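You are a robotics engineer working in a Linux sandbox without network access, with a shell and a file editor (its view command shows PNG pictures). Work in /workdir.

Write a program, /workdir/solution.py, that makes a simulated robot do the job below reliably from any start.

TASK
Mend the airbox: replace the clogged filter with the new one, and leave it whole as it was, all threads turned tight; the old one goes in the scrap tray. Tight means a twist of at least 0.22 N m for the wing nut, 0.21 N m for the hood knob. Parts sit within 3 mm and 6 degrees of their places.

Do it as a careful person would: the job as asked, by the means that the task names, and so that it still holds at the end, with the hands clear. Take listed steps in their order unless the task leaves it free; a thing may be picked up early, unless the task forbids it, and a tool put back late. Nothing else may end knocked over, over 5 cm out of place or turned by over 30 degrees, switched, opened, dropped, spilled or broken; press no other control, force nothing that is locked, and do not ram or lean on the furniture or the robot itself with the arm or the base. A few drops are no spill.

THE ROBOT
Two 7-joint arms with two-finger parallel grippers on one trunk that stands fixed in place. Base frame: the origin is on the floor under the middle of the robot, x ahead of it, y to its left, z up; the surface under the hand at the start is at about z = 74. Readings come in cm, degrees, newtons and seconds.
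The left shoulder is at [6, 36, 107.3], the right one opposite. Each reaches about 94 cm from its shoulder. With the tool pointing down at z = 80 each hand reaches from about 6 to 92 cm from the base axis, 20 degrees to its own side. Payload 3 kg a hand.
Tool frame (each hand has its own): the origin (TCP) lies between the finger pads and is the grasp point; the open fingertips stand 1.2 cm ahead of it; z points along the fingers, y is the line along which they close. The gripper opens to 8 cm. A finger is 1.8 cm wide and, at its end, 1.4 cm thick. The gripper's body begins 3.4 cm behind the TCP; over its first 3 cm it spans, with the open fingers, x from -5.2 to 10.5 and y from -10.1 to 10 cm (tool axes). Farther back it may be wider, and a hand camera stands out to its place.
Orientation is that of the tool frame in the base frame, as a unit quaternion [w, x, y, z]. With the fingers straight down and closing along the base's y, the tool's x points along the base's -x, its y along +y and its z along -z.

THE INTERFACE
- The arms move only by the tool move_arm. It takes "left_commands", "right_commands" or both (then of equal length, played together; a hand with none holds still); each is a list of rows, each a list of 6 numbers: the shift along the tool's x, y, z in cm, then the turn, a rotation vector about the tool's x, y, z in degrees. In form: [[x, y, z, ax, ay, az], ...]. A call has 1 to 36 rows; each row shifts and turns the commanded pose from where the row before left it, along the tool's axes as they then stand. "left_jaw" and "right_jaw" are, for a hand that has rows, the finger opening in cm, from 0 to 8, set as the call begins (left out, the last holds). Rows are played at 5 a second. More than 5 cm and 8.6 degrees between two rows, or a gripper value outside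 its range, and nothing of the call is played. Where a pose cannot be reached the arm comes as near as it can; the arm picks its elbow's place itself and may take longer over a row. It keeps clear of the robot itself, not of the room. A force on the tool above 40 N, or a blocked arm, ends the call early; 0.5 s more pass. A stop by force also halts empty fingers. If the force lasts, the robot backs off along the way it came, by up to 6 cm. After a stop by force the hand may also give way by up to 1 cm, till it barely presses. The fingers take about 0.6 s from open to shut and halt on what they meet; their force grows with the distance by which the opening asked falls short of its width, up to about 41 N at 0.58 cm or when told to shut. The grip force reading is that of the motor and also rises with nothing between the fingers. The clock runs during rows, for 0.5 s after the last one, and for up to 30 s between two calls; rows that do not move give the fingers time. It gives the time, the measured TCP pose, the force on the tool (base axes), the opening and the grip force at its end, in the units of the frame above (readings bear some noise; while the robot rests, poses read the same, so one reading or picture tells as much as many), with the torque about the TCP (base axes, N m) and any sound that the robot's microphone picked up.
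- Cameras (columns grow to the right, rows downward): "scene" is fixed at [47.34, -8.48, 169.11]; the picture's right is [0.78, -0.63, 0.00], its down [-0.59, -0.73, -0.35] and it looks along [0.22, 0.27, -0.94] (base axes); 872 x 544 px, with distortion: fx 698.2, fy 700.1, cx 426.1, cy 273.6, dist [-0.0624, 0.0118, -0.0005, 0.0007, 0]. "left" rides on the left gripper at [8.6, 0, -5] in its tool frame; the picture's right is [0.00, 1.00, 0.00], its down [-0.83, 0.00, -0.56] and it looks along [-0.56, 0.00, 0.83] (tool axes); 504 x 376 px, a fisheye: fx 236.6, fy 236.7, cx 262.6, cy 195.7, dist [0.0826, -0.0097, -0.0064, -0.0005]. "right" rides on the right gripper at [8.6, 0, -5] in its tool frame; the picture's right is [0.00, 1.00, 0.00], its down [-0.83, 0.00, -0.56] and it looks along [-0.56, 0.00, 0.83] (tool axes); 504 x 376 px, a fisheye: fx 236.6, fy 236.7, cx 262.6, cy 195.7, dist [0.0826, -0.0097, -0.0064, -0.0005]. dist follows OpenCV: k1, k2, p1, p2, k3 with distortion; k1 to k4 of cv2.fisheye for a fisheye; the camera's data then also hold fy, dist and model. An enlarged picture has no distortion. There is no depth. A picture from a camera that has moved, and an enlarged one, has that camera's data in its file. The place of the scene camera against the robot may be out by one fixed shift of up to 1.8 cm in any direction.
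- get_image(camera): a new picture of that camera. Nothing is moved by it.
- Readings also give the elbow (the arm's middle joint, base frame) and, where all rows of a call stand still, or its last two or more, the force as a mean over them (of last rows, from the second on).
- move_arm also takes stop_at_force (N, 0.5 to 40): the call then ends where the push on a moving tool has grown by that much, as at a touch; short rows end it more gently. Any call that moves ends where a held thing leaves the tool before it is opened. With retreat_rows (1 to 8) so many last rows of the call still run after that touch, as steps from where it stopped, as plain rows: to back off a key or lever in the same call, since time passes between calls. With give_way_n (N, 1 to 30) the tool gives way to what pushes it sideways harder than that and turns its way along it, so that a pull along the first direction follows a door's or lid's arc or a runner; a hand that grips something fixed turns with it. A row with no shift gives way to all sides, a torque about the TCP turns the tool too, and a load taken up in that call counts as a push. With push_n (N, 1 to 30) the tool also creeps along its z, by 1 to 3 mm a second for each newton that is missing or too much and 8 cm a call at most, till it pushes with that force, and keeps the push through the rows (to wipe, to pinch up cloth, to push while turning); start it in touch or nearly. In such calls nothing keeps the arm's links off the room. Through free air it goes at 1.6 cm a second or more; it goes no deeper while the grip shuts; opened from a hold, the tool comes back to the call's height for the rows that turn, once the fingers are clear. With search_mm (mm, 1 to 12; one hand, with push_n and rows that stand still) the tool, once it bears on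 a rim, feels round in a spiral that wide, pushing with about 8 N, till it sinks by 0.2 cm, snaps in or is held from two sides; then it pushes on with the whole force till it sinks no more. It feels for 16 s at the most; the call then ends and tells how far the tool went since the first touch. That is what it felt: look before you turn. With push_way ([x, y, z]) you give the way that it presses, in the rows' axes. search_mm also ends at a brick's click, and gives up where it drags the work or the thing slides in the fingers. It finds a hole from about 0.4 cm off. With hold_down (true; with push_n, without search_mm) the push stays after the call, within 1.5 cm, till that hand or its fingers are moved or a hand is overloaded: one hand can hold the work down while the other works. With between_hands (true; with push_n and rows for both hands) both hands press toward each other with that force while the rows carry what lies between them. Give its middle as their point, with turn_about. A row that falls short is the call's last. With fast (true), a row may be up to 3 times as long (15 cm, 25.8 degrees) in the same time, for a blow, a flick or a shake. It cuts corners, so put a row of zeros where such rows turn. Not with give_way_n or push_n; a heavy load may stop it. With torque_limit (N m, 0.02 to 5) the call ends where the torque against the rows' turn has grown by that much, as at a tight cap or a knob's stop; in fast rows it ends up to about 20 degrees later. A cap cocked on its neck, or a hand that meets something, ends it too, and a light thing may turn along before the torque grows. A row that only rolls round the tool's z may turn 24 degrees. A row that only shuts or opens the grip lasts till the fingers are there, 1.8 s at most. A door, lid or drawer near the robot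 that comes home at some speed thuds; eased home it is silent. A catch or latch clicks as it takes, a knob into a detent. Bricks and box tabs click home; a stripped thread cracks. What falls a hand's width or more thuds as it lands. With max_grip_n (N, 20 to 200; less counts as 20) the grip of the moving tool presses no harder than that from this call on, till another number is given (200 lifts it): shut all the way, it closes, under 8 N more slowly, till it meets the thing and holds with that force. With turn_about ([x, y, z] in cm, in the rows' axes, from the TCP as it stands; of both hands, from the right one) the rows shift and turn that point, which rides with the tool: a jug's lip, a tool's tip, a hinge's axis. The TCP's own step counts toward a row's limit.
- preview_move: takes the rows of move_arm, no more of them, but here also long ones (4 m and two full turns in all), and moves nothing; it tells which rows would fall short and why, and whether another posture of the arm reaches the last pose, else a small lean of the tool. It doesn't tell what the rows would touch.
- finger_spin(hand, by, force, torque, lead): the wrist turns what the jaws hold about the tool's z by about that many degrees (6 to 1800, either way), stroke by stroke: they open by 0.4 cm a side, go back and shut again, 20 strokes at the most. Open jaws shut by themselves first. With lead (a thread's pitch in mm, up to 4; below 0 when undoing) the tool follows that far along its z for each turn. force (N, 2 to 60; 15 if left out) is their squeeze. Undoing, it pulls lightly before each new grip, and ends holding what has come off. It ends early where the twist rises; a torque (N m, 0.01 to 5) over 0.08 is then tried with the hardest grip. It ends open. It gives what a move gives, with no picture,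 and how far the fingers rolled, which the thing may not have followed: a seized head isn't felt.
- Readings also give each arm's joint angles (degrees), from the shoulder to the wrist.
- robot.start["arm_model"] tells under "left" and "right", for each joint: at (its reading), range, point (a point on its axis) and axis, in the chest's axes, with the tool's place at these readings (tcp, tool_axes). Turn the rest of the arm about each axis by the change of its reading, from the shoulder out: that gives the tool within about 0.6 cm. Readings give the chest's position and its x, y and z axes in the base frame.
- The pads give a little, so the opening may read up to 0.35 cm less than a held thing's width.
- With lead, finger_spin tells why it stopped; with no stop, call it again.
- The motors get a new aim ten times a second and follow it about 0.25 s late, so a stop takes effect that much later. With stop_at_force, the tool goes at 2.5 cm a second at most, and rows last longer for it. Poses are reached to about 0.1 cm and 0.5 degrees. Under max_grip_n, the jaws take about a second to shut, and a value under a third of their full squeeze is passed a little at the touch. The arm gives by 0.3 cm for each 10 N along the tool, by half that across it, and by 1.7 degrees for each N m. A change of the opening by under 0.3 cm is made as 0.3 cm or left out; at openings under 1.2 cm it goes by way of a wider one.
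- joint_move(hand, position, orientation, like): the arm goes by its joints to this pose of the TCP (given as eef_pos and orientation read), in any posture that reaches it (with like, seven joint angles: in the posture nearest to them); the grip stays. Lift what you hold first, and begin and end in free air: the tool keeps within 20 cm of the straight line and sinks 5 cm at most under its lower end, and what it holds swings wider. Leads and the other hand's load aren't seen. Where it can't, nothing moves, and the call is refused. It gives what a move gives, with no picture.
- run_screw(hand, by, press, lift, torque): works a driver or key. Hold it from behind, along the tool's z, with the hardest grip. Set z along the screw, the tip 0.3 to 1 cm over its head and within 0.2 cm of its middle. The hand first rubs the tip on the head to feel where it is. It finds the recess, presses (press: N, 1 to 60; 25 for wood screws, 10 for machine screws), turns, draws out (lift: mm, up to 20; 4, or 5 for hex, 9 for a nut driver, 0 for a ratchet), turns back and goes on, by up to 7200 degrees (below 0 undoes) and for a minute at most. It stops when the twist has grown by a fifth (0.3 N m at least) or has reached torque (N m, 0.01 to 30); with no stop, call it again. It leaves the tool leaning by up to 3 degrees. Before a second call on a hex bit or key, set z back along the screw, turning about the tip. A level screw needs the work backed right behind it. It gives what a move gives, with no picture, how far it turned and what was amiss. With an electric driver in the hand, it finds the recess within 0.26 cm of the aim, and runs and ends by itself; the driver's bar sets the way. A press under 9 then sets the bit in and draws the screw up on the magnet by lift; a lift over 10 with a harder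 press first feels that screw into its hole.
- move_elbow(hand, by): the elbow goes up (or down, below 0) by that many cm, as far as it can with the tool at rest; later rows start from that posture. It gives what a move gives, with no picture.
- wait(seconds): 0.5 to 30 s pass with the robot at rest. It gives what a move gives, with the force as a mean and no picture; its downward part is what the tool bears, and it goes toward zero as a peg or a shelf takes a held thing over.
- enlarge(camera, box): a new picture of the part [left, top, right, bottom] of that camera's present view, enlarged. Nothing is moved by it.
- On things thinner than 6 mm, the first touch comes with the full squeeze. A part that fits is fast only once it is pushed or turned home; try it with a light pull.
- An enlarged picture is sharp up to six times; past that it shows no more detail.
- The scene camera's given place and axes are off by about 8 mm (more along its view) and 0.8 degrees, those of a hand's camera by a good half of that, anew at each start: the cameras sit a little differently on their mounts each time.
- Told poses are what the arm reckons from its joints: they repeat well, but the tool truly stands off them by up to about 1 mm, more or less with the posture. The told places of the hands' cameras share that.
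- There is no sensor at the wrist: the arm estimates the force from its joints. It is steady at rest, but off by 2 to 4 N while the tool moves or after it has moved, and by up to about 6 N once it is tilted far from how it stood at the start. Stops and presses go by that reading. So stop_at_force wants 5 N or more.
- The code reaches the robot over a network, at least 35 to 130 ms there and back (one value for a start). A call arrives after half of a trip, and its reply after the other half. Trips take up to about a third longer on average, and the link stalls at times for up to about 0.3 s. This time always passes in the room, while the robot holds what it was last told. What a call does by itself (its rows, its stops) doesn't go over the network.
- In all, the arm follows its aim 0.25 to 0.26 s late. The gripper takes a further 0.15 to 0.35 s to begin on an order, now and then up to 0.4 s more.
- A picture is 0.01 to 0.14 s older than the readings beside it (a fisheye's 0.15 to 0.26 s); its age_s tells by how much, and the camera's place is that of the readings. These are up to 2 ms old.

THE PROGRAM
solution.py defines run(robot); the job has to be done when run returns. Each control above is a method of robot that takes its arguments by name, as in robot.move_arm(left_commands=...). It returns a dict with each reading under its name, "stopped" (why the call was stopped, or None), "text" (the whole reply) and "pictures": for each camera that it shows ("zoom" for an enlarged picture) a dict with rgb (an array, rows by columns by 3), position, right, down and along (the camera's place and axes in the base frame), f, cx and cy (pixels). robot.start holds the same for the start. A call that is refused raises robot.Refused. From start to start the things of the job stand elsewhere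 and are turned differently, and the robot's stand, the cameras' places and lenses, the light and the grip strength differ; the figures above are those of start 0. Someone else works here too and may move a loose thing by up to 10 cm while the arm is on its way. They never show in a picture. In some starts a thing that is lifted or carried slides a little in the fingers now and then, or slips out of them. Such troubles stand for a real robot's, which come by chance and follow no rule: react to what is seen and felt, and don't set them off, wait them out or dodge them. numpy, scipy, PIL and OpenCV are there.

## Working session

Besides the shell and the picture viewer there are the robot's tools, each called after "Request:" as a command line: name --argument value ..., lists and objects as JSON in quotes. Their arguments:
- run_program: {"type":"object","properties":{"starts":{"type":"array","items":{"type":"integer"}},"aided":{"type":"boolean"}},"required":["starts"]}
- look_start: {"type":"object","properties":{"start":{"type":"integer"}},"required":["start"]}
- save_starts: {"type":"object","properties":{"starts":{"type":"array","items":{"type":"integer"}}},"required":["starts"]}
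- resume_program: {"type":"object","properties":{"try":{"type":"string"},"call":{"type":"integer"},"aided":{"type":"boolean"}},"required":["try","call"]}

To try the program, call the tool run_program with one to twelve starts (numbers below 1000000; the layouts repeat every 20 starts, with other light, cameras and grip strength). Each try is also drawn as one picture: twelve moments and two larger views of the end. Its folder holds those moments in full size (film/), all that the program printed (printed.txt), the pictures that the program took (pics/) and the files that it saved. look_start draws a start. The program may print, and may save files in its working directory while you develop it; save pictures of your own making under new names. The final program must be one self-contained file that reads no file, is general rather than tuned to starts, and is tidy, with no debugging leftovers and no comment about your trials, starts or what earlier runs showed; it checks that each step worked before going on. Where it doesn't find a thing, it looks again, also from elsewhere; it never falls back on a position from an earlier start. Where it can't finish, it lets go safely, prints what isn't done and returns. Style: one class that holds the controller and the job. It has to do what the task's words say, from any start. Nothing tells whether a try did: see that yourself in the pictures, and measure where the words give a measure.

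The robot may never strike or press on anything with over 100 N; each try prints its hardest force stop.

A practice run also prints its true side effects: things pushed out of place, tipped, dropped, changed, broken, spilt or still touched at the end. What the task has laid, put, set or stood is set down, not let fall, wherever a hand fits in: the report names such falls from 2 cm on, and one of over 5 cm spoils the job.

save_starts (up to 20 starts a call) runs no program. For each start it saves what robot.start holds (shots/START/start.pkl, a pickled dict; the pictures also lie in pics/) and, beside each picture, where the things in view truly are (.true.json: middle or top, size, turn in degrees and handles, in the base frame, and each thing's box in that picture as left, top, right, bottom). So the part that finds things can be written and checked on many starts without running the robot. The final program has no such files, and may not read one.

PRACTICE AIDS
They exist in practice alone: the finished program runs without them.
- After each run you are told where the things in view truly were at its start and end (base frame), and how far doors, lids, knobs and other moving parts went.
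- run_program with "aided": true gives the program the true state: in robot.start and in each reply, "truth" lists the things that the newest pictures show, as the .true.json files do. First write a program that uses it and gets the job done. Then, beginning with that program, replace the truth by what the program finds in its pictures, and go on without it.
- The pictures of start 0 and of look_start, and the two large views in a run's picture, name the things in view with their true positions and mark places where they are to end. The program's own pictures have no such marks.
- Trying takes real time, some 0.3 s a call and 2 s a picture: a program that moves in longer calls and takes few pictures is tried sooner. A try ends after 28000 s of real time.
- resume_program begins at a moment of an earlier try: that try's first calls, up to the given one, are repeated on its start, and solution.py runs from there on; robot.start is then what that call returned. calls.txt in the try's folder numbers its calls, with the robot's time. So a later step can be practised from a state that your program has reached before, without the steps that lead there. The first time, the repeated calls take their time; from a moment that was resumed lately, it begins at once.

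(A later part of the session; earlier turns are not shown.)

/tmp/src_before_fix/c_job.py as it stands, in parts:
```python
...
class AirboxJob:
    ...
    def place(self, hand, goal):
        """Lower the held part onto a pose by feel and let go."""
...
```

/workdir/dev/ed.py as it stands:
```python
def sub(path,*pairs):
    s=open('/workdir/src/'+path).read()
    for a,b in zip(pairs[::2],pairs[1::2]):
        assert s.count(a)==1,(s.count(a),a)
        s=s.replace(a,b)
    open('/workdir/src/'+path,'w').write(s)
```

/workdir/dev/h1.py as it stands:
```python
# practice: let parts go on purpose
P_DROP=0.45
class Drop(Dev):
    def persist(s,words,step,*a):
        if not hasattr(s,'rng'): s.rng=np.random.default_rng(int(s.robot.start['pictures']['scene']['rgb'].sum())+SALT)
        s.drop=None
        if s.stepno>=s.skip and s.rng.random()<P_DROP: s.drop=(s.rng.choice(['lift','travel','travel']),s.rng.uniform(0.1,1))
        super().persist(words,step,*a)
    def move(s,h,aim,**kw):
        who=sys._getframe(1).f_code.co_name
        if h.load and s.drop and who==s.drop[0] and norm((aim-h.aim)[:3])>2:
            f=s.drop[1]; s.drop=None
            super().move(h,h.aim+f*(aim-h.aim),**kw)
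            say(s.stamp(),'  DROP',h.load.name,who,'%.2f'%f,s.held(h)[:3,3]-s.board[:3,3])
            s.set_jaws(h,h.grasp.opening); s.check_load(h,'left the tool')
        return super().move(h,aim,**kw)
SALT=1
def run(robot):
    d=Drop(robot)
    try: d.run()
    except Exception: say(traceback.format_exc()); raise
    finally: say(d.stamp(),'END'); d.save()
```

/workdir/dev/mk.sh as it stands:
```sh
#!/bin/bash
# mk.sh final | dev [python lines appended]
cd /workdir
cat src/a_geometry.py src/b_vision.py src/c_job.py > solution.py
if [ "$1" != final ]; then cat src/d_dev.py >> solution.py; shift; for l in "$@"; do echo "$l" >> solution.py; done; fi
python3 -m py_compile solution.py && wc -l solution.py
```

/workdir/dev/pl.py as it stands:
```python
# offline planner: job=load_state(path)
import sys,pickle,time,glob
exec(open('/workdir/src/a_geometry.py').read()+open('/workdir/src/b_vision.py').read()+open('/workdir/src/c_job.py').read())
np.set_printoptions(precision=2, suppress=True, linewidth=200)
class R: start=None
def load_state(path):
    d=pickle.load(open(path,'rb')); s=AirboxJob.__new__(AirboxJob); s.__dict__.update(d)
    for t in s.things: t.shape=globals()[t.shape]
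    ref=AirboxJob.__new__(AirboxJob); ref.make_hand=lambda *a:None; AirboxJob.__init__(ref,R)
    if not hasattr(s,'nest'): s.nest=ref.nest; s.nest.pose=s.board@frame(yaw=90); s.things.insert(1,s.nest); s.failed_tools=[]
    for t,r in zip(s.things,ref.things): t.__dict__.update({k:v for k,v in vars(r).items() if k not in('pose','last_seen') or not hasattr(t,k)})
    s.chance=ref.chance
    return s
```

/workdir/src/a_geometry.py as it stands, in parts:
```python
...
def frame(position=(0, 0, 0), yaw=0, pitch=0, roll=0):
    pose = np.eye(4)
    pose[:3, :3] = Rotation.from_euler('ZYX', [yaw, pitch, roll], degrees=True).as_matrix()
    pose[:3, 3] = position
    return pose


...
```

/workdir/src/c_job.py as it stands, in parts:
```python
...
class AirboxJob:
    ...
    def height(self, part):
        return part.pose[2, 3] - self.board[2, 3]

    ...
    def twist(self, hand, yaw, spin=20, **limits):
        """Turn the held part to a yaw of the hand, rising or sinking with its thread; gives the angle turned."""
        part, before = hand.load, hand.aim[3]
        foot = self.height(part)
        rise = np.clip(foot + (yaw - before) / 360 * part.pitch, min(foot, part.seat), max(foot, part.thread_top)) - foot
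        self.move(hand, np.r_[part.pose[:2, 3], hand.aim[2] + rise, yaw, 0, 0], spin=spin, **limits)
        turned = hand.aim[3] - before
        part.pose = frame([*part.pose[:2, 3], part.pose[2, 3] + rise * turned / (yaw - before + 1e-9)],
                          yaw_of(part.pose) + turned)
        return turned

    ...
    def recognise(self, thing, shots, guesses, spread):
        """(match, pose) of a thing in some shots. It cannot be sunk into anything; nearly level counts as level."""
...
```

View /tmp/m1.png

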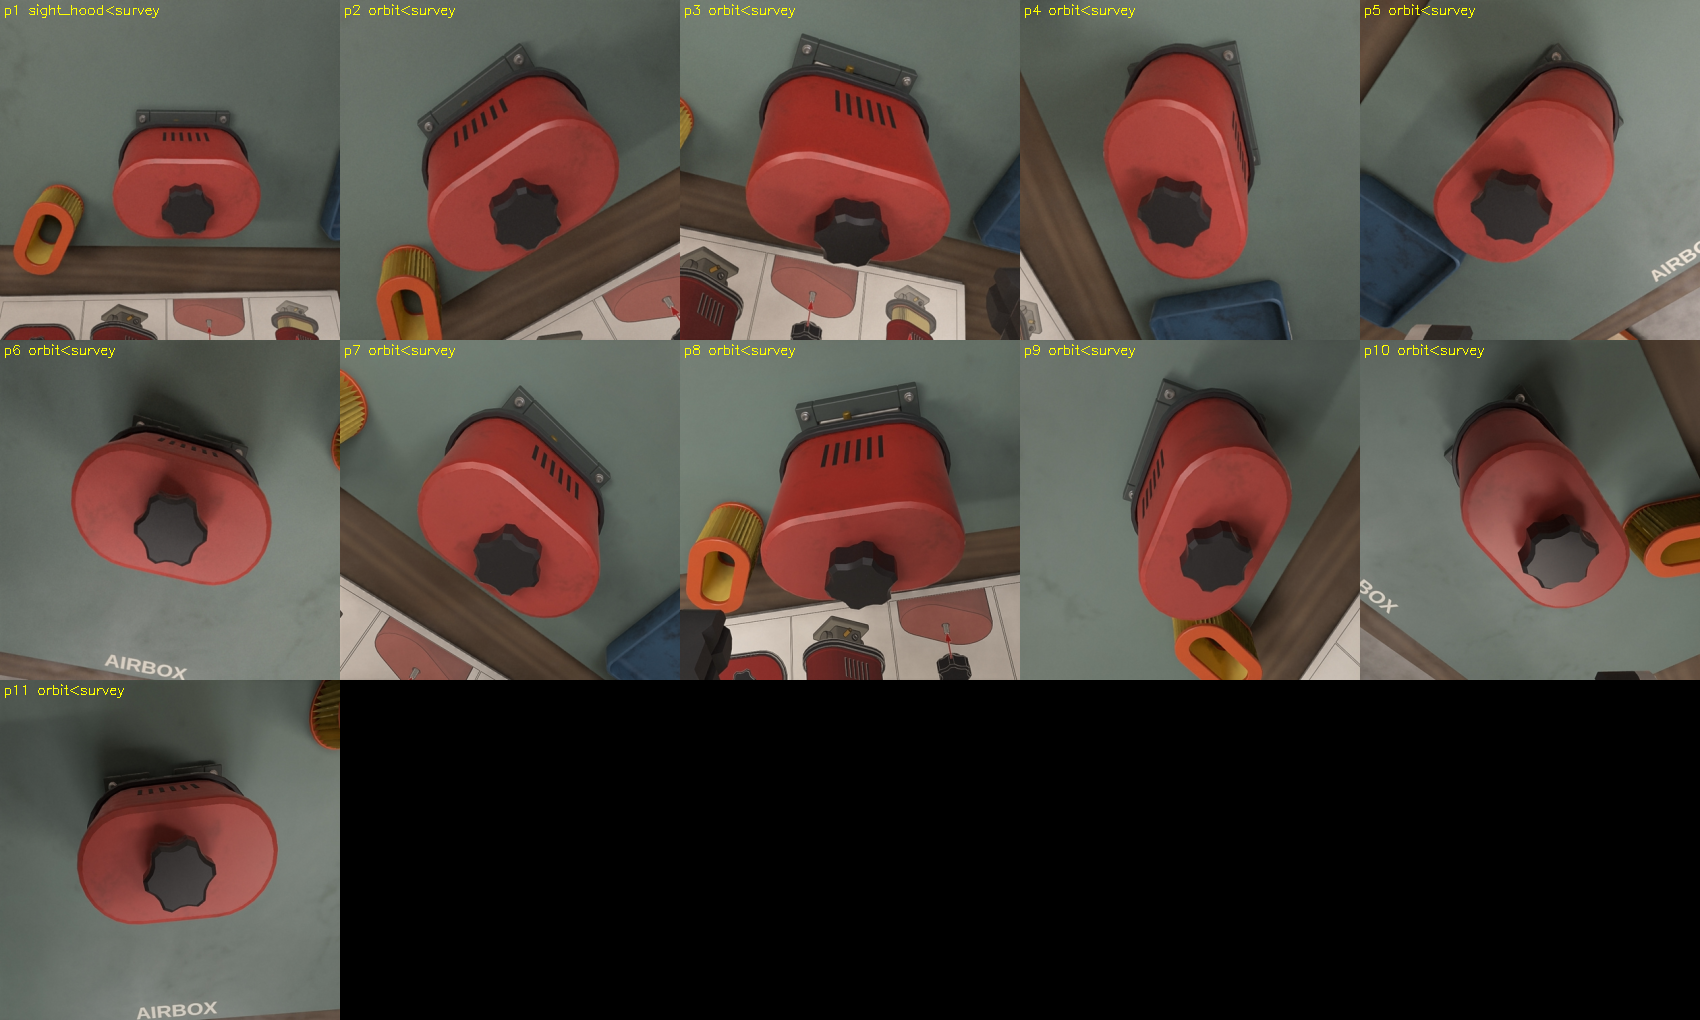

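```bash
cd /workdir; dev/mk.sh final; awk 'length>120{print FILENAME": "FNR": "length": "$0}' solution.py; python3 - <<'E'
import ast,re,collections
src=open('/workdir/solution.py').read(); tree=ast.parse(src)
names=collections.Counter(re.findall(r'[A-Za-z_]\w*',src))
for n in ast.walk(tree):
    if isinstance(n,ast.FunctionDef):
        if names[n.name]<2: print('unused def',n.name)
        st={x.id for x in ast.walk(n) if isinstance(x,ast.Name) and isinstance(x.ctx,ast.Store)}|{a.arg for a in n.args.args}
        ld={x.id for x in ast.walk(n) if isinstance(x,ast.Name) and isinstance(x.ctx,ast.Load)}
        u=st-ld-{'_','self'}
        if u and 'locals' not in ld: print(n.name,u)
for n in tree.body:
    if isinstance(n,ast.Assign):
        for x in ast.walk(n.targets[0]):
            if isinstance(x,ast.Name) and names[x.id]<2: print('unused',x.id)
E
```

```text
1541 solution.py
solution.py: 140: 121:     """The different ways in which a shape can lie on the plane z = 0, with its centre over the origin; upright first."""
solution.py: 1139: 121:         rise = np.clip(foot + (yaw - before) / 360 * part.pitch, min(foot, part.seat), max(foot, part.thread_top)) - foot
solution.py: 1267: 121:         for (rise, *askew), rest in itertools.product(((0, 0.1, 3, 3), (0.5, 0.4, 10, 10), (2, 0.5, 8, 8)), thing.rests):
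unused def __init__
```

```bash
cd /workdir; python3 - <<'E'
exec(open('/workdir/dev/ed.py').read())
sub('a_geometry.py','"""The different ways in which a shape can lie on the plane z = 0, with its centre over the origin; upright first."""','"""The ways in which a shape can lie on the plane z = 0, with its centre over the origin; upright first."""')
sub('c_job.py','''        part, before = hand.load, hand.aim[3]
        foot = self.height(part)
        rise = np.clip(foot + (yaw - before) / 360 * part.pitch, min(foot, part.seat), max(foot, part.thread_top)) - foot
''','''        part, before = hand.load, hand.aim[3]
        foot = self.height(part)
        rise = np.clip((yaw - before) / 360 * part.pitch, min(0, part.seat - foot), max(0, part.thread_top - foot))
''','''        for (rise, *askew), rest in itertools.product(((0, 0.1, 3, 3), (0.5, 0.4, 10, 10), (2, 0.5, 8, 8)), thing.rests):
            guesses = [frame([*place[:2], floor + rise], turn) @ rest for turn in range(0, 360, 24)]
            yield self.recognise(thing, shots, guesses, (spread, spread, *askew, 6))
''','''        for rise, play, tilt in ((0, 0.1, 3), (0.5, 0.4, 10), (2, 0.5, 8)):
            for rest in thing.rests:
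                guesses = [frame([*place[:2], floor + rise], turn) @ rest for turn in range(0, 360, 24)]
                yield self.recognise(thing, shots, guesses, (spread, spread, play, tilt, tilt, 6))
''')
E
sed -i 's/^SALT=1/SALT=2/' dev/h1.py; dev/mk.sh dev "$(cat dev/h1.py)"
```

```text
1681 solution.py
```

Request:
run_program --starts '[53,54,55,56,57,58,59,80]' --aided true

```text
start 53: the program ran to its end; ended at 1825 s after 909 calls; force stops 0; side effects: none; picture: runs/038_start53/film.png
truly, at the start (base frame, cm): new filter middle [71.9, -23.2, 77.7], turned -97.0 degrees; red airbox hood middle [70.0, 0.0, 83.5], turned -90.0 degrees; hood knob middle [70.0, 0.0, 88.4], turned -90.0 degrees; scrap tray top [72.5, 21.5, 75.8], turned -90.0 degrees; scrap tray middle [72.5, 21.5, 76.8], turned -90.0 degrees; airbox base middle [70.0, 0.0, 81.9], turned -90.0 degrees; airbox board middle [65.5, 0.0, 75.2], turned -90.0 degrees
truly, at the end (base frame, cm): red airbox hood middle [70.0, 0.1, 83.5], turned -90.0 degrees; hood knob middle [70.0, 0.0, 88.4], turned -8.0 degrees; clogged filter middle [72.5, 21.6, 78.1], turned -90.0 degrees; scrap tray top [72.5, 21.5, 75.8], turned -90.0 degrees
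Trying again to take off the wing nut: the wing nut slipped out of the fingers.
Trying again to take off the retaining plate: the retaining plate slipped out of the fingers.
Trying again to fit the new filter: the new filter is no longer where it was.
Trying again to fit the new filter: the new filter slipped out of the fingers.
Trying again to fit the retaining plate: the retaining plate slipped out of the fingers.
Trying again to fit the hood: the hood slipped out of the fingers.
Trying again to fit the hood knob: the hood knob slipped out of the fingers.
Done: the airbox has its new filter and is closed tight; the old filter is in the tray.

start 54: the program ran to its end; ended at 1842 s after 931 calls; force stops 0; side effects: none; picture: runs/038_start54/film.png
truly, at the start (base frame, cm): new filter middle [57.3, -6.4, 77.7], turned 12.0 degrees; red airbox hood middle [60.0, 10.0, 83.5], turned -90.0 degrees; hood knob middle [60.0, 10.0, 88.4], turned -90.0 degrees; scrap tray top [62.5, 31.5, 75.8], turned -90.0 degrees; airbox base middle [60.0, 10.0, 81.9], turned -90.0 degrees; scrap tray middle [62.5, 31.5, 76.8], turned -90.0 degrees; airbox board middle [55.5, 10.0, 75.2], turned -90.0 degrees
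truly, at the end (base frame, cm): new filter middle [60.1, 9.9, 81.9], turned -91.0 degrees; filter retaining plate middle [59.9, 9.9, 84.6], turned -91.0 degrees; red airbox hood middle [60.0, 9.9, 83.5], turned -90.0 degrees; wing nut middle [60.0, 10.0, 86.1], turned 145.0 degrees; hood knob middle [60.0, 10.0, 88.4], turned -74.0 degrees; clogged filter middle [62.5, 31.6, 78.1], turned -90.0 degrees; scrap tray top [62.5, 31.5, 75.8], turned -90.0 degrees; scrap tray middle [62.5, 31.5, 76.8], turned -90.0 degrees; spark plug packet middle [53.0, -62.5, 75.0], turned -6.0 degrees
Trying again to take off the hood knob: the hood knob slipped out of the fingers.
Trying again to fit the new filter: the new filter slipped out of the fingers.
Trying again to fit the retaining plate: the retaining plate slipped out of the fingers.
Trying again to fit the hood: the hood slipped out of the fingers.
Trying again to fit the hood knob: the hood knob slipped out of the fingers.
Trying again to fit the hood knob: the hand touched something on its way in.
Trying again to fit the hood knob: the hand touched something on its way in.
Done: the airbox has its new filter and is closed tight; the old filter is in the tray.

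start 55: the program ran to its end; ended at 1779 s after 916 calls; force stops 0; side effects: none; picture: runs/038_start55/film.png
truly, at the start (base frame, cm): new filter middle [69.4, -7.9, 77.7], turned 66.0 degrees; red airbox hood middle [65.0, 5.0, 83.5], turned -90.0 degrees; hood knob middle [65.0, 5.0, 88.4], turned -90.0 degrees; scrap tray top [67.5, 26.5, 75.8], turned -90.0 degrees; scrap tray middle [67.5, 26.5, 76.8], turned -90.0 degrees; airbox base middle [65.0, 5.0, 81.9], turned -90.0 degrees; airbox board middle [60.5, 5.0, 75.2], turned -90.0 degrees
truly, at the end (base frame, cm): red airbox hood middle [65.1, 4.9, 83.5], turned -90.0 degrees; hood knob middle [65.0, 5.0, 88.4], turned 57.0 degrees; clogged filter middle [67.3, 26.4, 78.1], turned -1.0 degrees; scrap tray top [67.5, 26.5, 75.8], turned -90.0 degrees; scrap tray middle [67.5, 26.5, 76.8], turned -90.0 degrees
Trying again to take off the hood knob: the hood knob slipped out of the fingers.
Trying again to take off the wing nut: the wing nut slipped out of the fingers.
Trying again to take off the retaining plate: the retaining plate slipped out of the fingers.
Trying again to fit the hood: the hood slipped out of the fingers.
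Trying again to fit the hood: the hood is no longer where it was.
Trying again to fit the hood knob: the hood knob slipped out of the fingers.
Done: the airbox has its new filter and is closed tight; the old filter is in the tray.

start 56: the program ran to its end; ended at 2078 s after 1084 calls; force stops 0; side effects: none; picture: runs/038_start56/film.png
truly, at the start (base frame, cm): new filter middle [60.0, -15.2, 77.7], turned -34.0 degrees; red airbox hood middle [65.0, 0.0, 83.5], turned -90.0 degrees; hood knob middle [65.0, 0.0, 88.4], turned -90.0 degrees; scrap tray top [67.5, 21.5, 75.8], turned -90.0 degrees; scrap tray middle [67.5, 21.5, 76.8], turned -90.0 degrees; airbox base middle [65.0, 0.0, 81.9], turned -90.0 degrees; airbox board middle [60.5, 0.0, 75.2], turned -90.0 degrees
truly, at the end (base frame, cm): new filter middle [65.1, -0.1, 81.9], turned -91.0 degrees; filter retaining plate middle [64.9, -0.1, 84.6], turned -91.0 degrees; red airbox hood middle [65.0, -0.1, 83.5], turned -91.0 degrees; wing nut middle [65.0, 0.0, 86.1], turned -71.0 degrees; hood knob middle [65.0, 0.0, 88.4], turned -15.0 degrees; clogged filter middle [67.6, 21.6, 78.1], turned -119.0 degrees; scrap tray top [67.5, 21.5, 75.8], turned -90.0 degrees
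Trying again to take off the hood: the hood slipped out of the fingers.
Trying again to take off the wing nut: the wing nut slipped out of the fingers.
Trying again to take off the wing nut: the wing nut slipped out of the fingers.
Trying again to take off the retaining plate: the retaining plate slipped out of the fingers.
Trying again to fit the new filter: the new filter slipped out of the fingers.
Trying again to fit the wing nut: the wing nut slipped out of the fingers.
Trying again to fit the hood knob: the hood knob slipped out of the fingers.
Done: the airbox has its new filter and is closed tight; the old filter is in the tray.

start 57: the program ran to its end; ended at 1560 s after 882 calls; force stops 0; side effects: air old was dropped, not set down; picture: runs/038_start57/film.png
truly, at the start (base frame, cm): new filter middle [63.6, -21.1, 77.7], turned 95.0 degrees; red airbox hood middle [55.0, 5.0, 83.5], turned -90.0 degrees; hood knob middle [55.0, 5.0, 88.4], turned -90.0 degrees; scrap tray top [57.5, 26.5, 75.8], turned -90.0 degrees; scrap tray middle [57.5, 26.5, 76.8], turned -90.0 degrees; airbox base middle [55.0, 5.0, 81.9], turned -90.0 degrees; airbox board middle [50.5, 5.0, 75.2], turned -90.0 degrees
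truly, at the end (base frame, cm): new filter middle [54.8, -20.1, 77.7], turned 31.0 degrees; filter retaining plate middle [43.6, 25.0, 76.2], turned 0.0 degrees; red airbox hood middle [43.3, -15.1, 79.3], turned -179.0 degrees; wing nut middle [43.5, 15.0, 76.1], turned 96.0 degrees; hood knob middle [44.4, 5.1, 76.3], turned 57.0 degrees; clogged filter middle [57.4, 26.5, 78.1], turned 0.0 degrees; scrap tray top [57.5, 26.5, 75.8], turned -90.0 degrees; scrap tray middle [57.5, 26.5, 76.8], turned -90.0 degrees; spark plug packet middle [48.0, -67.5, 75.0], turned -6.0 degrees
Trying again to take off the hood knob: the hood knob slipped out of the fingers.
Trying again to take off the retaining plate: the retaining plate slipped out of the fingers.
Trying again to take off the retaining plate: the retaining plate slipped out of the fingers.
Trying again to put the old filter in the tray: the old filter slipped out of the fingers.
Trying again to fit the new filter: the new filter slipped out of the fingers.
Trying again to fit the new filter: the new filter is no longer where it was.
Trying again to fit the new filter: the new filter slipped out of the fingers.
Stopped: could not fit the new filter. Not done: fit the new filter, fit the retaining plate, fit the wing nut, tighten the wing nut, fit the hood, fit the hood knob, tighten the hood knob, check that the old filter is still in the tray

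start 58: the program ran to its end; ended at 8282 s after 2957 calls; force stops 0; side effects: none; picture: runs/038_start58/film.png
truly, at the start (base frame, cm): new filter middle [56.0, -10.7, 77.7], turned 103.0 degrees; red airbox hood middle [55.0, 5.0, 83.5], turned -90.0 degrees; hood knob middle [55.0, 5.0, 88.4], turned -90.0 degrees; scrap tray top [57.5, 26.5, 75.8], turned -90.0 degrees; scrap tray middle [57.5, 26.5, 76.8], turned -90.0 degrees; airbox base middle [55.0, 5.0, 81.9], turned -90.0 degrees; airbox board middle [50.5, 5.0, 75.2], turned -90.0 degrees; airbox leaflet middle [78.6, 5.3, 87.3], turned -86.0 degrees
truly, at the end (base frame, cm): new filter middle [55.0, 5.1, 81.9], turned 90.0 degrees; filter retaining plate middle [50.4, 0.7, 76.2], turned -73.0 degrees; red airbox hood middle [43.7, 25.1, 79.3], turned 0.0 degrees; wing nut middle [43.7, -17.0, 76.1], turned 20.0 degrees; hood knob middle [43.3, 6.0, 76.3], turned 78.0 degrees; clogged filter middle [57.6, 26.6, 78.1], turned -90.0 degrees; scrap tray top [57.5, 26.5, 75.8], turned -90.0 degrees; scrap tray middle [57.5, 26.5, 76.8], turned -90.0 degrees; spark plug packet middle [48.0, -67.5, 75.0], turned -6.0 degrees
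Trying again to take off the wing nut: the wing nut slipped out of the fingers.
Trying again to take off the wing nut: the wing nut was not found.
Trying again to put the old filter in the tray: the old filter slipped out of the fingers.
Trying again to fit the retaining plate: the retaining plate slipped out of the fingers.
Trying again to fit the retaining plate: the fingers did not close squarely on the retaining plate.
Trying again to fit the retaining plate: the retaining plate is no longer where it was.
Trying again to fit the retaining plate: the retaining plate is no longer where it was.
Trying again to fit the retaining plate: the retaining plate is no longer where it was.
Trying again to fit the retaining plate: the fingers did not close squarely on the retaining plate.
Trying again to fit the retaining plate: the retaining plate is no longer where it was.
Trying again to fit the retaining plate: the retaining plate is no longer where it was.
Trying again to fit the retaining plate: the retaining plate is no longer where it was.
Trying again to fit the retaining plate: the retaining plate is no longer where it was.
Trying again to fit the retaining plate: the retaining plate is no longer where it was.
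Trying again to fit the retaining plate: the retaining plate is no longer where it was.
Trying again to fit the retaining plate: the retaining plate is no longer where it was.
Trying again to fit the retaining plate: the retaining plate is no longer where it was.
Trying again to fit the retaining plate: the retaining plate is no longer where it was.
Trying again to fit the retaining plate: the retaining plate is no longer where it was.
Stopped: could not fit the retaining plate. Not done: fit the retaining plate, fit the wing nut, tighten the wing nut, fit the hood, fit the hood knob, tighten the hood knob, check that the old filter is still in the tray

start 59: the program ran to its end; ended at 1892 s after 975 calls; force stops 0; side effects: none; picture: runs/038_start59/film.png
truly, at the start (base frame, cm): new filter middle [59.0, -20.8, 77.7], turned 75.0 degrees; red airbox hood middle [50.0, -10.0, 83.5], turned -90.0 degrees; hood knob middle [50.0, -10.0, 88.4], turned -90.0 degrees; scrap tray top [52.5, 11.5, 75.8], turned -90.0 degrees; scrap tray middle [52.5, 11.5, 76.8], turned -90.0 degrees; airbox leaflet middle [76.3, -8.4, 87.3], turned -90.0 degrees; airbox base middle [50.0, -10.0, 81.9], turned -90.0 degrees
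truly, at the end (base frame, cm): new filter middle [50.0, -10.1, 81.9], turned -90.0 degrees; red airbox hood middle [50.0, -10.1, 83.5], turned -90.0 degrees; hood knob middle [50.0, -10.0, 88.4], turned 161.0 degrees; clogged filter middle [52.4, 11.4, 78.1], turned 29.0 degrees; scrap tray top [52.5, 11.5, 75.8], turned -90.0 degrees; scrap tray middle [52.5, 11.5, 76.8], turned -90.0 degrees
Trying again to take off the wing nut: the wing nut slipped out of the fingers.
Trying again to fit the new filter: the new filter slipped out of the fingers.
Trying again to fit the retaining plate: the retaining plate slipped out of the fingers.
Trying again to fit the hood: the hood slipped out of the fingers.
Trying again to fit the hood knob: the hood knob slipped out of the fingers.
Done: the airbox has its new filter and is closed tight; the old filter is in the tray.

start 80: the program ran to its end; ended at 1494 s after 796 calls; force stops 0; side effects: none; picture: runs/038_start80/film.png
truly, at the start (base frame, cm): new filter middle [59.2, -7.3, 77.7], turned -41.0 degrees; red airbox hood middle [65.0, 10.0, 83.5], turned -90.0 degrees; hood knob middle [65.0, 10.0, 88.4], turned -90.0 degrees; scrap tray top [67.5, 31.5, 75.8], turned -90.0 degrees; scrap tray middle [67.5, 31.5, 76.8], turned -90.0 degrees; airbox base middle [65.0, 10.0, 81.9], turned -90.0 degrees; airbox board middle [60.5, 10.0, 75.2], turned -90.0 degrees
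truly, at the end (base frame, cm): red airbox hood middle [65.0, 10.0, 83.5], turned -90.0 degrees; hood knob middle [65.0, 10.0, 88.4], turned 10.0 degrees; clogged filter middle [67.4, 31.6, 78.1], turned -90.0 degrees; scrap tray top [67.5, 31.5, 75.8], turned -90.0 degrees; scrap tray middle [67.5, 31.5, 76.8], turned -90.0 degrees; spark plug packet middle [58.0, -62.5, 75.0], turned -6.0 degrees
Trying again to take off the hood knob: the hood knob slipped out of the fingers.
Trying again to take off the hood: the hood slipped out of the fingers.
Trying again to take off the wing nut: the wing nut slipped out of the fingers.
Trying again to take off the retaining plate: the retaining plate slipped out of the fingers.
Trying again to fit the hood knob: the hood knob slipped out of the fingers.
Done: the airbox has its new filter and is closed tight; the old filter is in the tray.
```

```bash
cd /workdir; python3 dev/drops.py 038 | cut -c1-220; grep -v "fit#" runs/038_start57/dev.txt | sed -n '/DROP old/,$p' | cut -c1-190 | head -90
```

```text
53 OK ('ng nut', 't', [-9, -8, 14]) F4(-9,-8,0 m0.83 0/0)
53 OK REAL retaining F4(0,0,8 m0.79 0/0)
53 OK ('filter', 'l', [-1, -18, 14]) F4(-1,-18,0 m0.88 0/0)
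53 OK (' plate', 't', [-4, -7, 14]) F4(-4,-7,0 m0.79 0/0)
53 OK ('hood', 'l', [-12, 20, 8]) F4(-12,20,0 m0.91 0/0)
53 OK ('d knob', 't', [-7, 0, 14]) F4(-7,0,0 m0.85 0/0)
54 OK ('d knob', 't', [-3, 0, 14]) F25(-8,0,2 m0.78 180/180) p3.1 HO
54 OK ('filter', 'l', [-3, -16, 13]) F4(-3,-16,0 m0.90 0/0)
54 OK (' plate', 't', [-8, -19, 14]) F4(-8,-19,0 m0.84 0/0)
54 OK ('hood', 't', [-7, 11, 14]) F4(-7,11,0 m0.93 0/0)
54 OK ('d knob', 't', [0, 0, 14]) F7(-1,0,13 m0.83 39/39) !hand touched something F1(-1,0,13 m0.83 36/35) !hand touched something F1(-1,0,13 m0.83 35/34)
55 OK ('d knob', 't', [-2, 0, 14]) F6(-2,0,12 m0.93 0/0)
55 OK ('ng nut', 't', [-5, 5, 14]) F4(-6,5,0 m0.82 0/0)
55 OK REAL retaining F18(-11,12,0 m0.73 0/0)
55 OK ('hood', 'l', [-11, -25, 1]) F4(-11,-25,0 m0.91 0/0) !hood is no F18(-6,-28,0 m0.90 0/0)
55 OK ('d knob', 't', [-5, 0, 14]) F4(-5,0,0 m0.88 0/0) p2.9 F2(-12,13,0 m0.87 0/0)
56 OK ('hood', 't', [-9, 20, 14]) F4(-9,20,0 m0.90 0/0)
56 slip ('ng nut', 'l', [0, 0, 12]) F4(0,0,10 m0.80 0/0)
56 OK REAL wing nut  F4(0,0,11 m0.83 0/0)
56 OK (' plate', 't', [-1, -3, 14]) F14(-4,-11,2 m0.79 180/180) r6.2 HO F13(-12,-25,2 m0.75 180/180) p4.1 HO
56 OK ('filter', 't', [0, -1, 14]) F2(0,-1,5 m0.90 6/6)
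56 OK ('ng nut', 't', [-3, -1, 14]) F9(-2,-6,0 m0.81 0/0) p3.2 F2(-11,-5,0 m0.86 0/0)
56 OK ('d knob', 'l', [-11, 5, 2]) F4(-12,5,0 m0.87 0/0)
57 OK ('d knob', 't', [-11, 0, 14]) F4(-11,0,0 m0.84 0/0)
57 slip (' plate', 'l', [0, 0, 10]) F4(0,0,8 m0.79 0/0)
57 OK REAL retaining F4(-10,18,0 m0.82 0/0)
57 OK ('filter', 't', [2, 16, 14]) F6(2,20,0 m0.85 0/0) p4.3 p4.3
57 slip ('filter', 'l', [8, -19, 1]) F4(8,-19,0 m0.89 0/0) !new filter is F15(2,-24,0 m0.90 0/0) p4.3 F2(0,-25,0 m0.90 0/0) p4.3 F2(0,-25,0 m0.88 0/0) p4.3 F2(0,-25,0 m0.90 0/0)
57 END REAL new filte F4(0,-25,0 m0.90 0/0) p4.3 F2(0,-25,0 m0.90 0/0) p4.3 F2(0,-25,0 m0.84 0/0) p4.3 F2(0,-25,0 m0.89 0/0) p4.3 F2(0,-25,0 m0.87 0/0)
58 OK ('ng nut', 't', [-3, -3, 14]) !wing nut was F377(-11,-2,0 m0.46 29/35) r1.6 HO
58 OK ('filter', 'l', [0, 0, 8]) F6(0,0,4 m0.79 0/0)
58 END (' plate', 't', [-3, -3, 14]) F291(0,0,8 m0.18 4/177) !fingers did not F304(0,0,8 m0.34 0/177) !retaining plate is F294(0,0,8 m0.00 0/177) !retaining plate is F294(0,0,8 m0.19 0/177) !retaining plate is F291(0,0,8
59 OK ('ng nut', 't', [-6, 5, 14]) F15(-6,5,0 m0.85 0/0)
59 OK ('filter', 't', [-6, -17, 14]) F4(-6,-17,0 m0.89 0/0) F2(-6,-22,0 m0.88 0/0) p5.7 F2(-6,-17,0 m0.90 0/0) p4.3 F2(0,-15,0 m0.87 0/0)
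59 OK (' plate', 't', [0, 0, 14]) F4(0,0,8 m0.79 0/0)
59 OK ('hood', 't', [-9, -6, 14]) F4(-9,-6,0 m0.88 0/0)
59 OK ('d knob', 't', [-5, 0, 14]) F4(-6,0,0 m0.85 0/0) p2.9 F2(-12,-5,0 m0.90 0/0)
80 OK ('d knob', 't', [-10, 0, 14]) F4(-10,0,0 m0.81 0/0)
80 OK ('hood', 't', [-8, 14, 14]) F4(-8,14,0 m0.91 0/0)
80 OK ('ng nut', 't', [-10, -22, 14]) F4(-10,-22,0 m0.83 0/0)
80 OK (' plate', 't', [0, -20, 14]) F4(-1,-17,0 m0.84 0/0)
80 OK ('d knob', 'l', [-10, 0, 11]) F4(-10,0,0 m0.82 0/0)
[414 755s 869r]   DROP old filter travel 0.76 [ 1.74 16.47 14.3 ]
      TEXT ['heard: thud']
   release old filter [ 56.76  22.56  93.43 -90.13 -24.87   0.18] [ 1.78 16.35 14.31] F [-0.2, -0.6, -1.1]
[416 757s 871r]   !! the old filter slipped out of the fingers
[416 757s 871r] STEP 7 put the old filter in the tray
    confirm 0.87
   found scrap tray [ 2.51 21.52 -0.  ] err [-0.09 -0.04  0.07] yaw -0 tilt 0/0
    confirm 0.85
   found old filter [ 2.04 20.15  0.35] err [-0.06 -0.1   0.02] yaw -0 tilt 0/0
   plan left pinch w4.34 [ 57.11  26.89  79.02 -95.44  -0.    -0.  ] bend 22 old filter 0.3s
   plan left pinch w4.34 [ 57.11  26.89  79.02 -95.44  -0.    -0.  ] bend 22 old filter 0.2s
   grip left old filter [ 57.11  26.89  79.02 -95.44  -0.    -0.  ] e [-0.04  0.02  0.03] w [4.35] h 0.35
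   hold old filter change [ 0.03  0.06  0.   -0.02 -0.3  -0.13] err [-0.01 -0.1   0.  ] yaw -0 tilt 0/0
      stop: stopped in row 16 (left hand): the force on the tool changed by as much as was asked; the 
   lower old filter short -0.03 xy [ 0.07 -0.05]
   release old filter [55.73 26.36 79.09 -0.23 -0.12 -0.46] [ 2.66 21.4   0.38] F [0.8, -0.2, -0.1]
[459 816s 937r] STEP 7 put the old filter in the tray
    confirm 0.82
   found scrap tray [ 2.53 21.54  0.  ] err [-0.08 -0.01  0.07] yaw -0 tilt 0/0
    confirm 0.89
   found old filter [ 2.43 21.57  0.38] err [-0.07  0.01  0.05] yaw 0 tilt 0/0
[472 833s 957r] STEP 8 fit the new filter
    confirm 0.91
   found new filter [  8.7  -25.96  -0.  ] err [-0.01  0.08  0.07] yaw 0 tilt 0/0
   plan NONE none new filter 0.5s
   plan NONE none new filter 0.6s
   plan NONE none new filter 0.6s
   plan NONE none new filter 0.5s
   plan NONE none new filter 0.5s
   plan NONE none new filter 0.5s
   PUSH True 22s
[486 872s 993r] STEP 8 fit the new filter
    confirm 0.89
   found new filter [  7.96 -19.06  -0.  ] err [-0.05  0.08  0.07] yaw -0 tilt 0/0
   plan left rough w6.20 [  62.85  -14.12   78.72 -135.     30.     -0.  ] bend 54 new filter 1.9s
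   grip left new filter [  62.85  -14.12   78.72 -135.     30.     -0.  ] e [ 0.04  0.03 -0.05] w [4.35] h -0.00
[514 916s 1039r]   DROP new filter lift 0.43 [  7.6  -19.47   0.87]
   release new filter [  62.47  -14.5    79.66 -135.     30.     -0.  ] [  7.67 -19.54   0.88] F [0.3, -0.1, -0.6]
[516 918s 1040r]   !! the new filter slipped out of the fingers
[516 918s 1040r] STEP 8 fit the new filter
    confirm 0.89
   found new filter [  8.03 -18.96  -0.  ] err [-0.07  0.08  0.07] yaw 0 tilt 0/0
   plan right usual w4.34 [ 62.08 -14.87  79.17  45.12 -25.    -0.  ] bend -5 new filter 0.3s
   base right [0.07 0.16 0.  ] err [0.06 0.01 0.07] yaw -0 tilt 0/0
[544 957s 1078r]   !! the new filter is no longer where it was
[544 957s 1078r] STEP 8 fit the new filter
    confirm 0.16
    confirm 0.90
   found new filter [  2.18 -23.94  -0.  ] err [-0.02  0.01  0.07] yaw -0 tilt 0/0
   plan right pinch w4.34 [ 58.35 -17.72  78.67  44.84  10.     0.  ] bend 39 new filter 1.3s
   grip right new filter [ 58.35 -17.72  78.67  44.84  10.     0.  ] e [-0.04 -0.03  0.  ] w [4.35] h -0.00
   hold new filter change [ 0.03  0.05  0.08  0.18  0.09 -0.19] err [0.   0.06 0.02] yaw -1 tilt 1/0
      stop: stopped in row 15 (right hand): the force on the tool changed by as much as was asked; the
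   lower new filter short -0.10 xy [0.   0.03]
   release new filter [ 56.33 -19.19  78.63  29.65  10.24  -0.14] [ -0.18 -25.14  -0.1 ] F [-1.7, -2.7, 0.8]
[582 1043s 1193r] STEP 8 fit the new filter
    confirm 0.90
   found new filter [ -0.12 -24.94  -0.  ] err [-0.03  0.11  0.07] yaw -0 tilt 0/0
   plan right pinch w4.34 [ 56.33 -19.1   78.67  29.93  10.    -0.  ] bend 38 new filter 1.4s
   grip right new filter [ 56.33 -19.1   78.67  29.93  10.    -0.  ] e [-0.03  0.06  0.  ] w [4.35] h -0.00
   hold new filter change [ 0.05  0.09 -0.06 -0.12  0.07 -0.13] err [-0.07  0.02  0.09] yaw 0 tilt 0/0
      stop: stopped in row 13 (right hand): the force on the tool changed by as much as was asked; the
   lower new filter short -0.01 xy [ 0.01 -0.05]
   release new filter [ 56.43 -19.26  78.65  29.66   9.99  -0.08] [ -0.17 -25.2   -0.01] F [1.6, -1.7, 1.1]
[608 1087s 1236r] STEP 8 fit the new filter
    confirm 0.88
   found new filter [ -0.11 -25.05  -0.  ] err [-0.01  0.09  0.07] yaw 0 tilt 0/0
   plan right pinch w4.34 [ 56.34 -19.21  78.67  30.09  10.     0.  ] bend 38 new filter 1.2s
   grip right new filter [ 56.34 -19.21  78.67  30.09  10.     0.  ] e [ 0.02  0.04 -0.01] w [4.35] h -0.00
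   hold new filter change [ 0.05  0.03  0.05  0.24  0.15 -0.28] err [-0.05 -0.03  0.04] yaw -1 tilt 0/0
      stop: stopped in row 14 (right hand): the force on the tool changed by as much as was asked; the
   lower new filter short -0.05 xy [0.   0.02]
   release new filter [ 56.44 -19.12  78.66  29.42  10.28  -0.27] [ -0.18 -25.15  -0.05] F [-1.3, -1.7, 1.1]
[631 1128s 1281r] STEP 8 fit the new filter
    confirm 0.90
   found new filter [ -0.14 -24.92  -0.  ] err [-0.05  0.02  0.07] yaw -0 tilt 0/0
   plan right pinch w4.34 [ 56.31 -19.08  78.67  29.88  10.     0.  ] bend 38 new filter 1.2s
   grip right new filter [ 56.31 -19.08  78.67  29.88  10.     0.  ] e [0.04 0.   0.  ] w [4.35] h -0.00
   hold new filter change [ 0.    0.04  0.04  0.14  0.11 -0.22] err [-0.01 -0.    0.06] yaw -1 tilt 0/0
      stop: stopped in row 14 (right hand): the force on the tool changed by as much as was asked; the
   lower new filter short -0.03 xy [-0.01  0.  ]
   release new filter [ 56.39 -19.17  78.67  29.77   9.74  -0.02] [ -0.19 -25.17  -0.03] F [-1.3, -2.3, 1.0]
[655 1170s 1324r] STEP 8 fit the new filter
    confirm 0.85
   found new filter [ -0.13 -24.98  -0.  ] err [-0.03  0.06  0.07] yaw -1 tilt 0/0
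   plan right pinch w4.34 [ 56.33 -19.14  78.67  30.1   10.     0.  ] bend 38 new filter 1.2s
   grip right new filter [ 56.33 -19.14  78.67  30.1   10.     0.  ] e [ 0.01 -0.01 -0.02] w [4.35] h -0.00
   hold new filter change [ 0.01  0.06 -0.03  0.15  0.07 -0.18] err [-0.05  0.07  0.06] yaw -1 tilt 0/0
      stop: stopped in row 14 (right hand): the force on the tool changed by as much as was asked; the
   lower new filter short 0.03 xy [-0.01 -0.  ]
```

```bash
cd /workdir; grep -v "fit#" runs/038_start58/dev.txt | sed -n '/STEP 9/,$p' | cut -c1-190 | head -70
```

```text
[617 1281s 1466r] STEP 9 fit the retaining plate
    confirm 0.80
   found retaining plate [-11.63  -9.99   0.  ] err [ 0.05 -0.06  0.06] yaw -1 tilt 0/0
   plan left usual w1.90 [43.45 -4.96 77.51  0.12  0.   -0.  ] bend 24 retaining plate 0.3s
   grip left retaining plate [43.45 -4.96 77.51  0.12  0.   -0.  ] e [ 0.01 -0.04 -0.01] w [1.89] h 0.00
[637 1323s 1504r]   DROP retaining plate travel 0.74 [-2.91 -2.56 14.23]
   release retaining plate [ 52.14   2.45  91.78 -67.21  -0.     0.17] [-2.98 -2.66 14.23] F [-0.2, 0.1, 0.4]
[639 1325s 1506r]   !! the retaining plate slipped out of the fingers
[639 1325s 1506r] STEP 9 fit the retaining plate
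   base left [0.08 0.09 0.  ] err [0.06 0.11 0.06] yaw -1 tilt 0/0
    confirm 0.51
   base left [ 0.07  0.07 -0.  ] err [0.05 0.1  0.06] yaw -1 tilt 0/0
    confirm 0.47
   base left [ 0.1   0.09 -0.  ] err [0.08 0.12 0.06] yaw -1 tilt 0/0
    confirm 0.50
    confirm 0.00
    confirm 0.00
    confirm 0.28
    confirm 0.25
    confirm 0.21
    confirm 0.18
   found retaining plate [0.25 0.11 8.12] err [4.89 4.48 8.18] yaw -21 tilt 4/177
   plan right usual w1.90 [55.23  5.24 85.62 86.1   2.68 -2.91] bend 41 retaining plate 0.8s
   base right [ 0.01 -0.01  0.  ] err [-0.01  0.01  0.06] yaw -1 tilt 0/0
   grip right retaining plate [55.23  5.24 85.62 86.1   2.68 -2.91] e [-0.01  0.06 -0.  ] w [0.76, 3.24] h 8.12
[790 1742s 2171r]   !! the fingers did not close squarely on the retaining plate
[790 1742s 2171r] STEP 9 fit the retaining plate
    confirm 0.32
   base left [0.07 0.07 0.  ] err [ 0.15 -0.    0.06] yaw -1 tilt 0/0
    confirm 0.54
   base left [0.1  0.09 0.  ] err [0.18 0.02 0.06] yaw -1 tilt 0/0
    confirm 0.46
   base left [ 0.06  0.07 -0.  ] err [ 0.14 -0.    0.06] yaw -1 tilt 0/0
    confirm 0.55
    confirm 0.20
    confirm 0.21
    confirm 0.29
    confirm 0.24
    confirm 0.00
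    confirm 0.22
    confirm 0.34
   found retaining plate [0.08 0.18 8.31] err [4.76 4.51 8.38] yaw -16 tilt 0/177
   plan right usual w1.90 [ 55.16   5.21  85.83  91.26 -15.    -0.  ] bend 28 retaining plate 0.4s
   plan right usual w1.90 [ 55.16   5.21  85.83  91.26 -15.    -0.  ] bend 28 retaining plate 0.4s
   base right [ 0.03 -0.    0.  ] err [ 0.11 -0.07  0.06] yaw -1 tilt 0/0
[950 2211s 2810r]   !! the retaining plate is no longer where it was
[950 2211s 2810r] STEP 9 fit the retaining plate
   base left [0.07 0.09 0.  ] err [0.15 0.02 0.06] yaw -1 tilt 0/0
    confirm 0.55
   base left [0.06 0.08 0.  ] err [0.14 0.01 0.06] yaw -1 tilt 0/0
    confirm 0.53
   base left [0.07 0.09 0.  ] err [0.15 0.01 0.06] yaw -1 tilt 0/0
    confirm 0.47
    confirm 0.00
    confirm 0.22
    confirm 0.22
    confirm 0.30
    confirm 0.29
    confirm 0.00
   found retaining plate [0.09 0.24 8.31] err [4.77 4.57 8.38] yaw -17 tilt 0/177
   plan right usual w1.90 [55.17  5.27 85.83 90.15 25.   -0.  ] bend 68 retaining plate 0.6s
   plan right usual w1.90 [55.17  5.27 85.83 90.15 25.   -0.  ] bend 68 retaining plate 0.7s
   base right [0.01 0.01 0.  ] err [ 0.09 -0.07  0.06] yaw -1 tilt 0/0
[1098 2628s 3359r]   !! the retaining plate is no longer where it was
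[1098 2628s 3359r] STEP 9 fit the retaining plate
   base left [ 0.07  0.09 -0.  ] err [0.15 0.01 0.06] yaw -1 tilt 0/0
    confirm 0.56
   base left [0.06 0.1  0.  ] err [0.14 0.03 0.06] yaw -1 tilt 0/0
    confirm 0.56
    confirm 0.27
```

```bash
cd /workdir; for r in 033 035 036; do python3 dev/drops.py $r | grep -n "filter', 't', \[[0-9], [12][0-9]\|REAL old" | sed "s/^/$r /" | cut -c1-160; done; grep -l "dropped" runs/*/*.txt | head; cat dev/mc.py; ls runs/038_start57
```

```text
033 51:52 OK REAL old filte F4(0,0,4 mNone 0/0)
035 32:52 OK ('filter', 't', [2, 18, 14]) F7(2,18,2 m0.87 20/20) p4.3 F4(-12,-17,0 m0.88 0/0)
036 4:42 END ('filter', 't', [1, 12, 14]) !old filter was F308(1,0,3 m0.43 35/22) !old filter is F181(1,-1,3 m0.28 35/22) !old filter is !old filter was !old fi
036 22:50 OK ('filter', 't', [2, 14, 14]) F197(2,0,4 m0.38 52/0) F2(-11,0,0 m0.90 0/0) F191(2,0,3 m0.19 53/0) PUSH !hand can take F193(2,0,3 m0.26 53/0) PUSH !h
runs/020_start7/printed.txt
exec(open('/workdir/dev/pl.py').read())
import re
seed=int(sys.argv[1]); names=sys.argv[2].split(','); N=int(sys.argv[3])
rng=np.random.default_rng(seed)
STEPS={'knob':(3,13),'hood':(4,12),'nut':(5,10),'plate':(6,9),'old':(7,),'new':(8,)}
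states={}
for r in (22,25,27,28,29,32):
    for l in open(f'/workdir/runs/030_start{r}/dev.txt'):
        m=re.match(r'\[(\d+) .*STEP (\d+)',l)
        if m: states.setdefault((r,int(m[2])),f'/workdir/runs/030_start{r}/state_{int(m[1]):04d}.pkl')
out=[]
for name in names:
  for i in range(N):
    r=rng.choice((22,25,27,28,29,32)); st=rng.choice(STEPS[name]); s=load_state(states[r,st]); part=getattr(s,name)
    rests=[p for p in resting_poses(part.shape) if not(name=='hood' and 120<tilt_of(p)<170)]; rest=rests[i%len(rests)]
    while True:
        x,y=rng.uniform(-18,8),rng.uniform(-28,28)
        pose=s.board@frame((x,y,0),rng.uniform(0,360))@rest
        P=apply(pose,part.shape.points)
        bad=False
        for t in s.standing(part):
            H=ConvexHull(apply(t.pose,t.shape.hull)) if t is not s.base else ConvexHull(apply(t.pose,t.shape.hull[t.shape.hull[:,2]<5]))
            if ((P@H.equations[:,:3].T+H.equations[:,3]).max(1)<0).any(): bad=True
        if not bad: break
    part.pose=pose; t=time.time()
    places=s.free_places(part) if st<7 else s.tray_places(part) if st==7 else s.seat_places(part)
    try:
        h,g=s.plan(part,places) or (_ for _ in ()).throw(InterruptedError()); res='usual' if g.kind=='usual' else 'rough' if g.kind=='rough' else 'direct' if s.best_place(h,part,g,s.free_places(part))[0]<np.inf else 'pass' if s.best_second(g,s.second_grasps(part))[1] else 'relay'
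        res+=' %s w%.1f lean %.0f'%(h.name,g.width,s.aim_for(h,pose@g.pose)[4])
    except InterruptedError:
        n=sum(s.effort(h,part,g,pose)<np.inf for g in s.grasps(part,pose) for h in s.hands); res='NONE takeable=%d'%n
        helps=[]
        for o in s.standing(part):
            if o.seat and not s.over_airbox(o.pose):
                q,o.pose=o.pose,None
                if s.plan(part,s.free_places(part) if st<7 else s.tray_places(part) if st==7 else s.seat_places(part)): helps.append(o.name)
                o.pose=q
        res+=str(helps)
    print(name,'tilt %.0f'%tilt_of(pose),res,'| r',r,'st',st,'board',s.board[:2,3].round(),'at %.0f %.0f yaw %.0f'%(x,y,yaw_of(pose)),'%.1fs'%(time.time()-t),flush=True)
calls.txt
dev.txt
film
film.png
fits.pkl
log.pkl
moves.txt
pics
printed.txt
solution.py
state_0000.pkl
state_0039.pkl
state_0051.pkl
state_0065.pkl
state_0117.pkl
state_0153.pkl
state_0170.pkl
state_0196.pkl
state_0203.pkl
state_0264.pkl
state_0308.pkl
state_0315.pkl
state_0331.pkl
state_0353.pkl
state_0387.pkl
state_0394.pkl
state_0416.pkl
state_0459.pkl
state_0472.pkl
state_0486.pkl
state_0516.pkl
state_0544.pkl
state_0582.pkl
state_0608.pkl
state_0631.pkl
state_0655.pkl
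state_0678.pkl
state_0697.pkl
state_0727.pkl
state_0756.pkl
state_0780.pkl
state_0804.pkl
state_0829.pkl
state_0853.pkl
```

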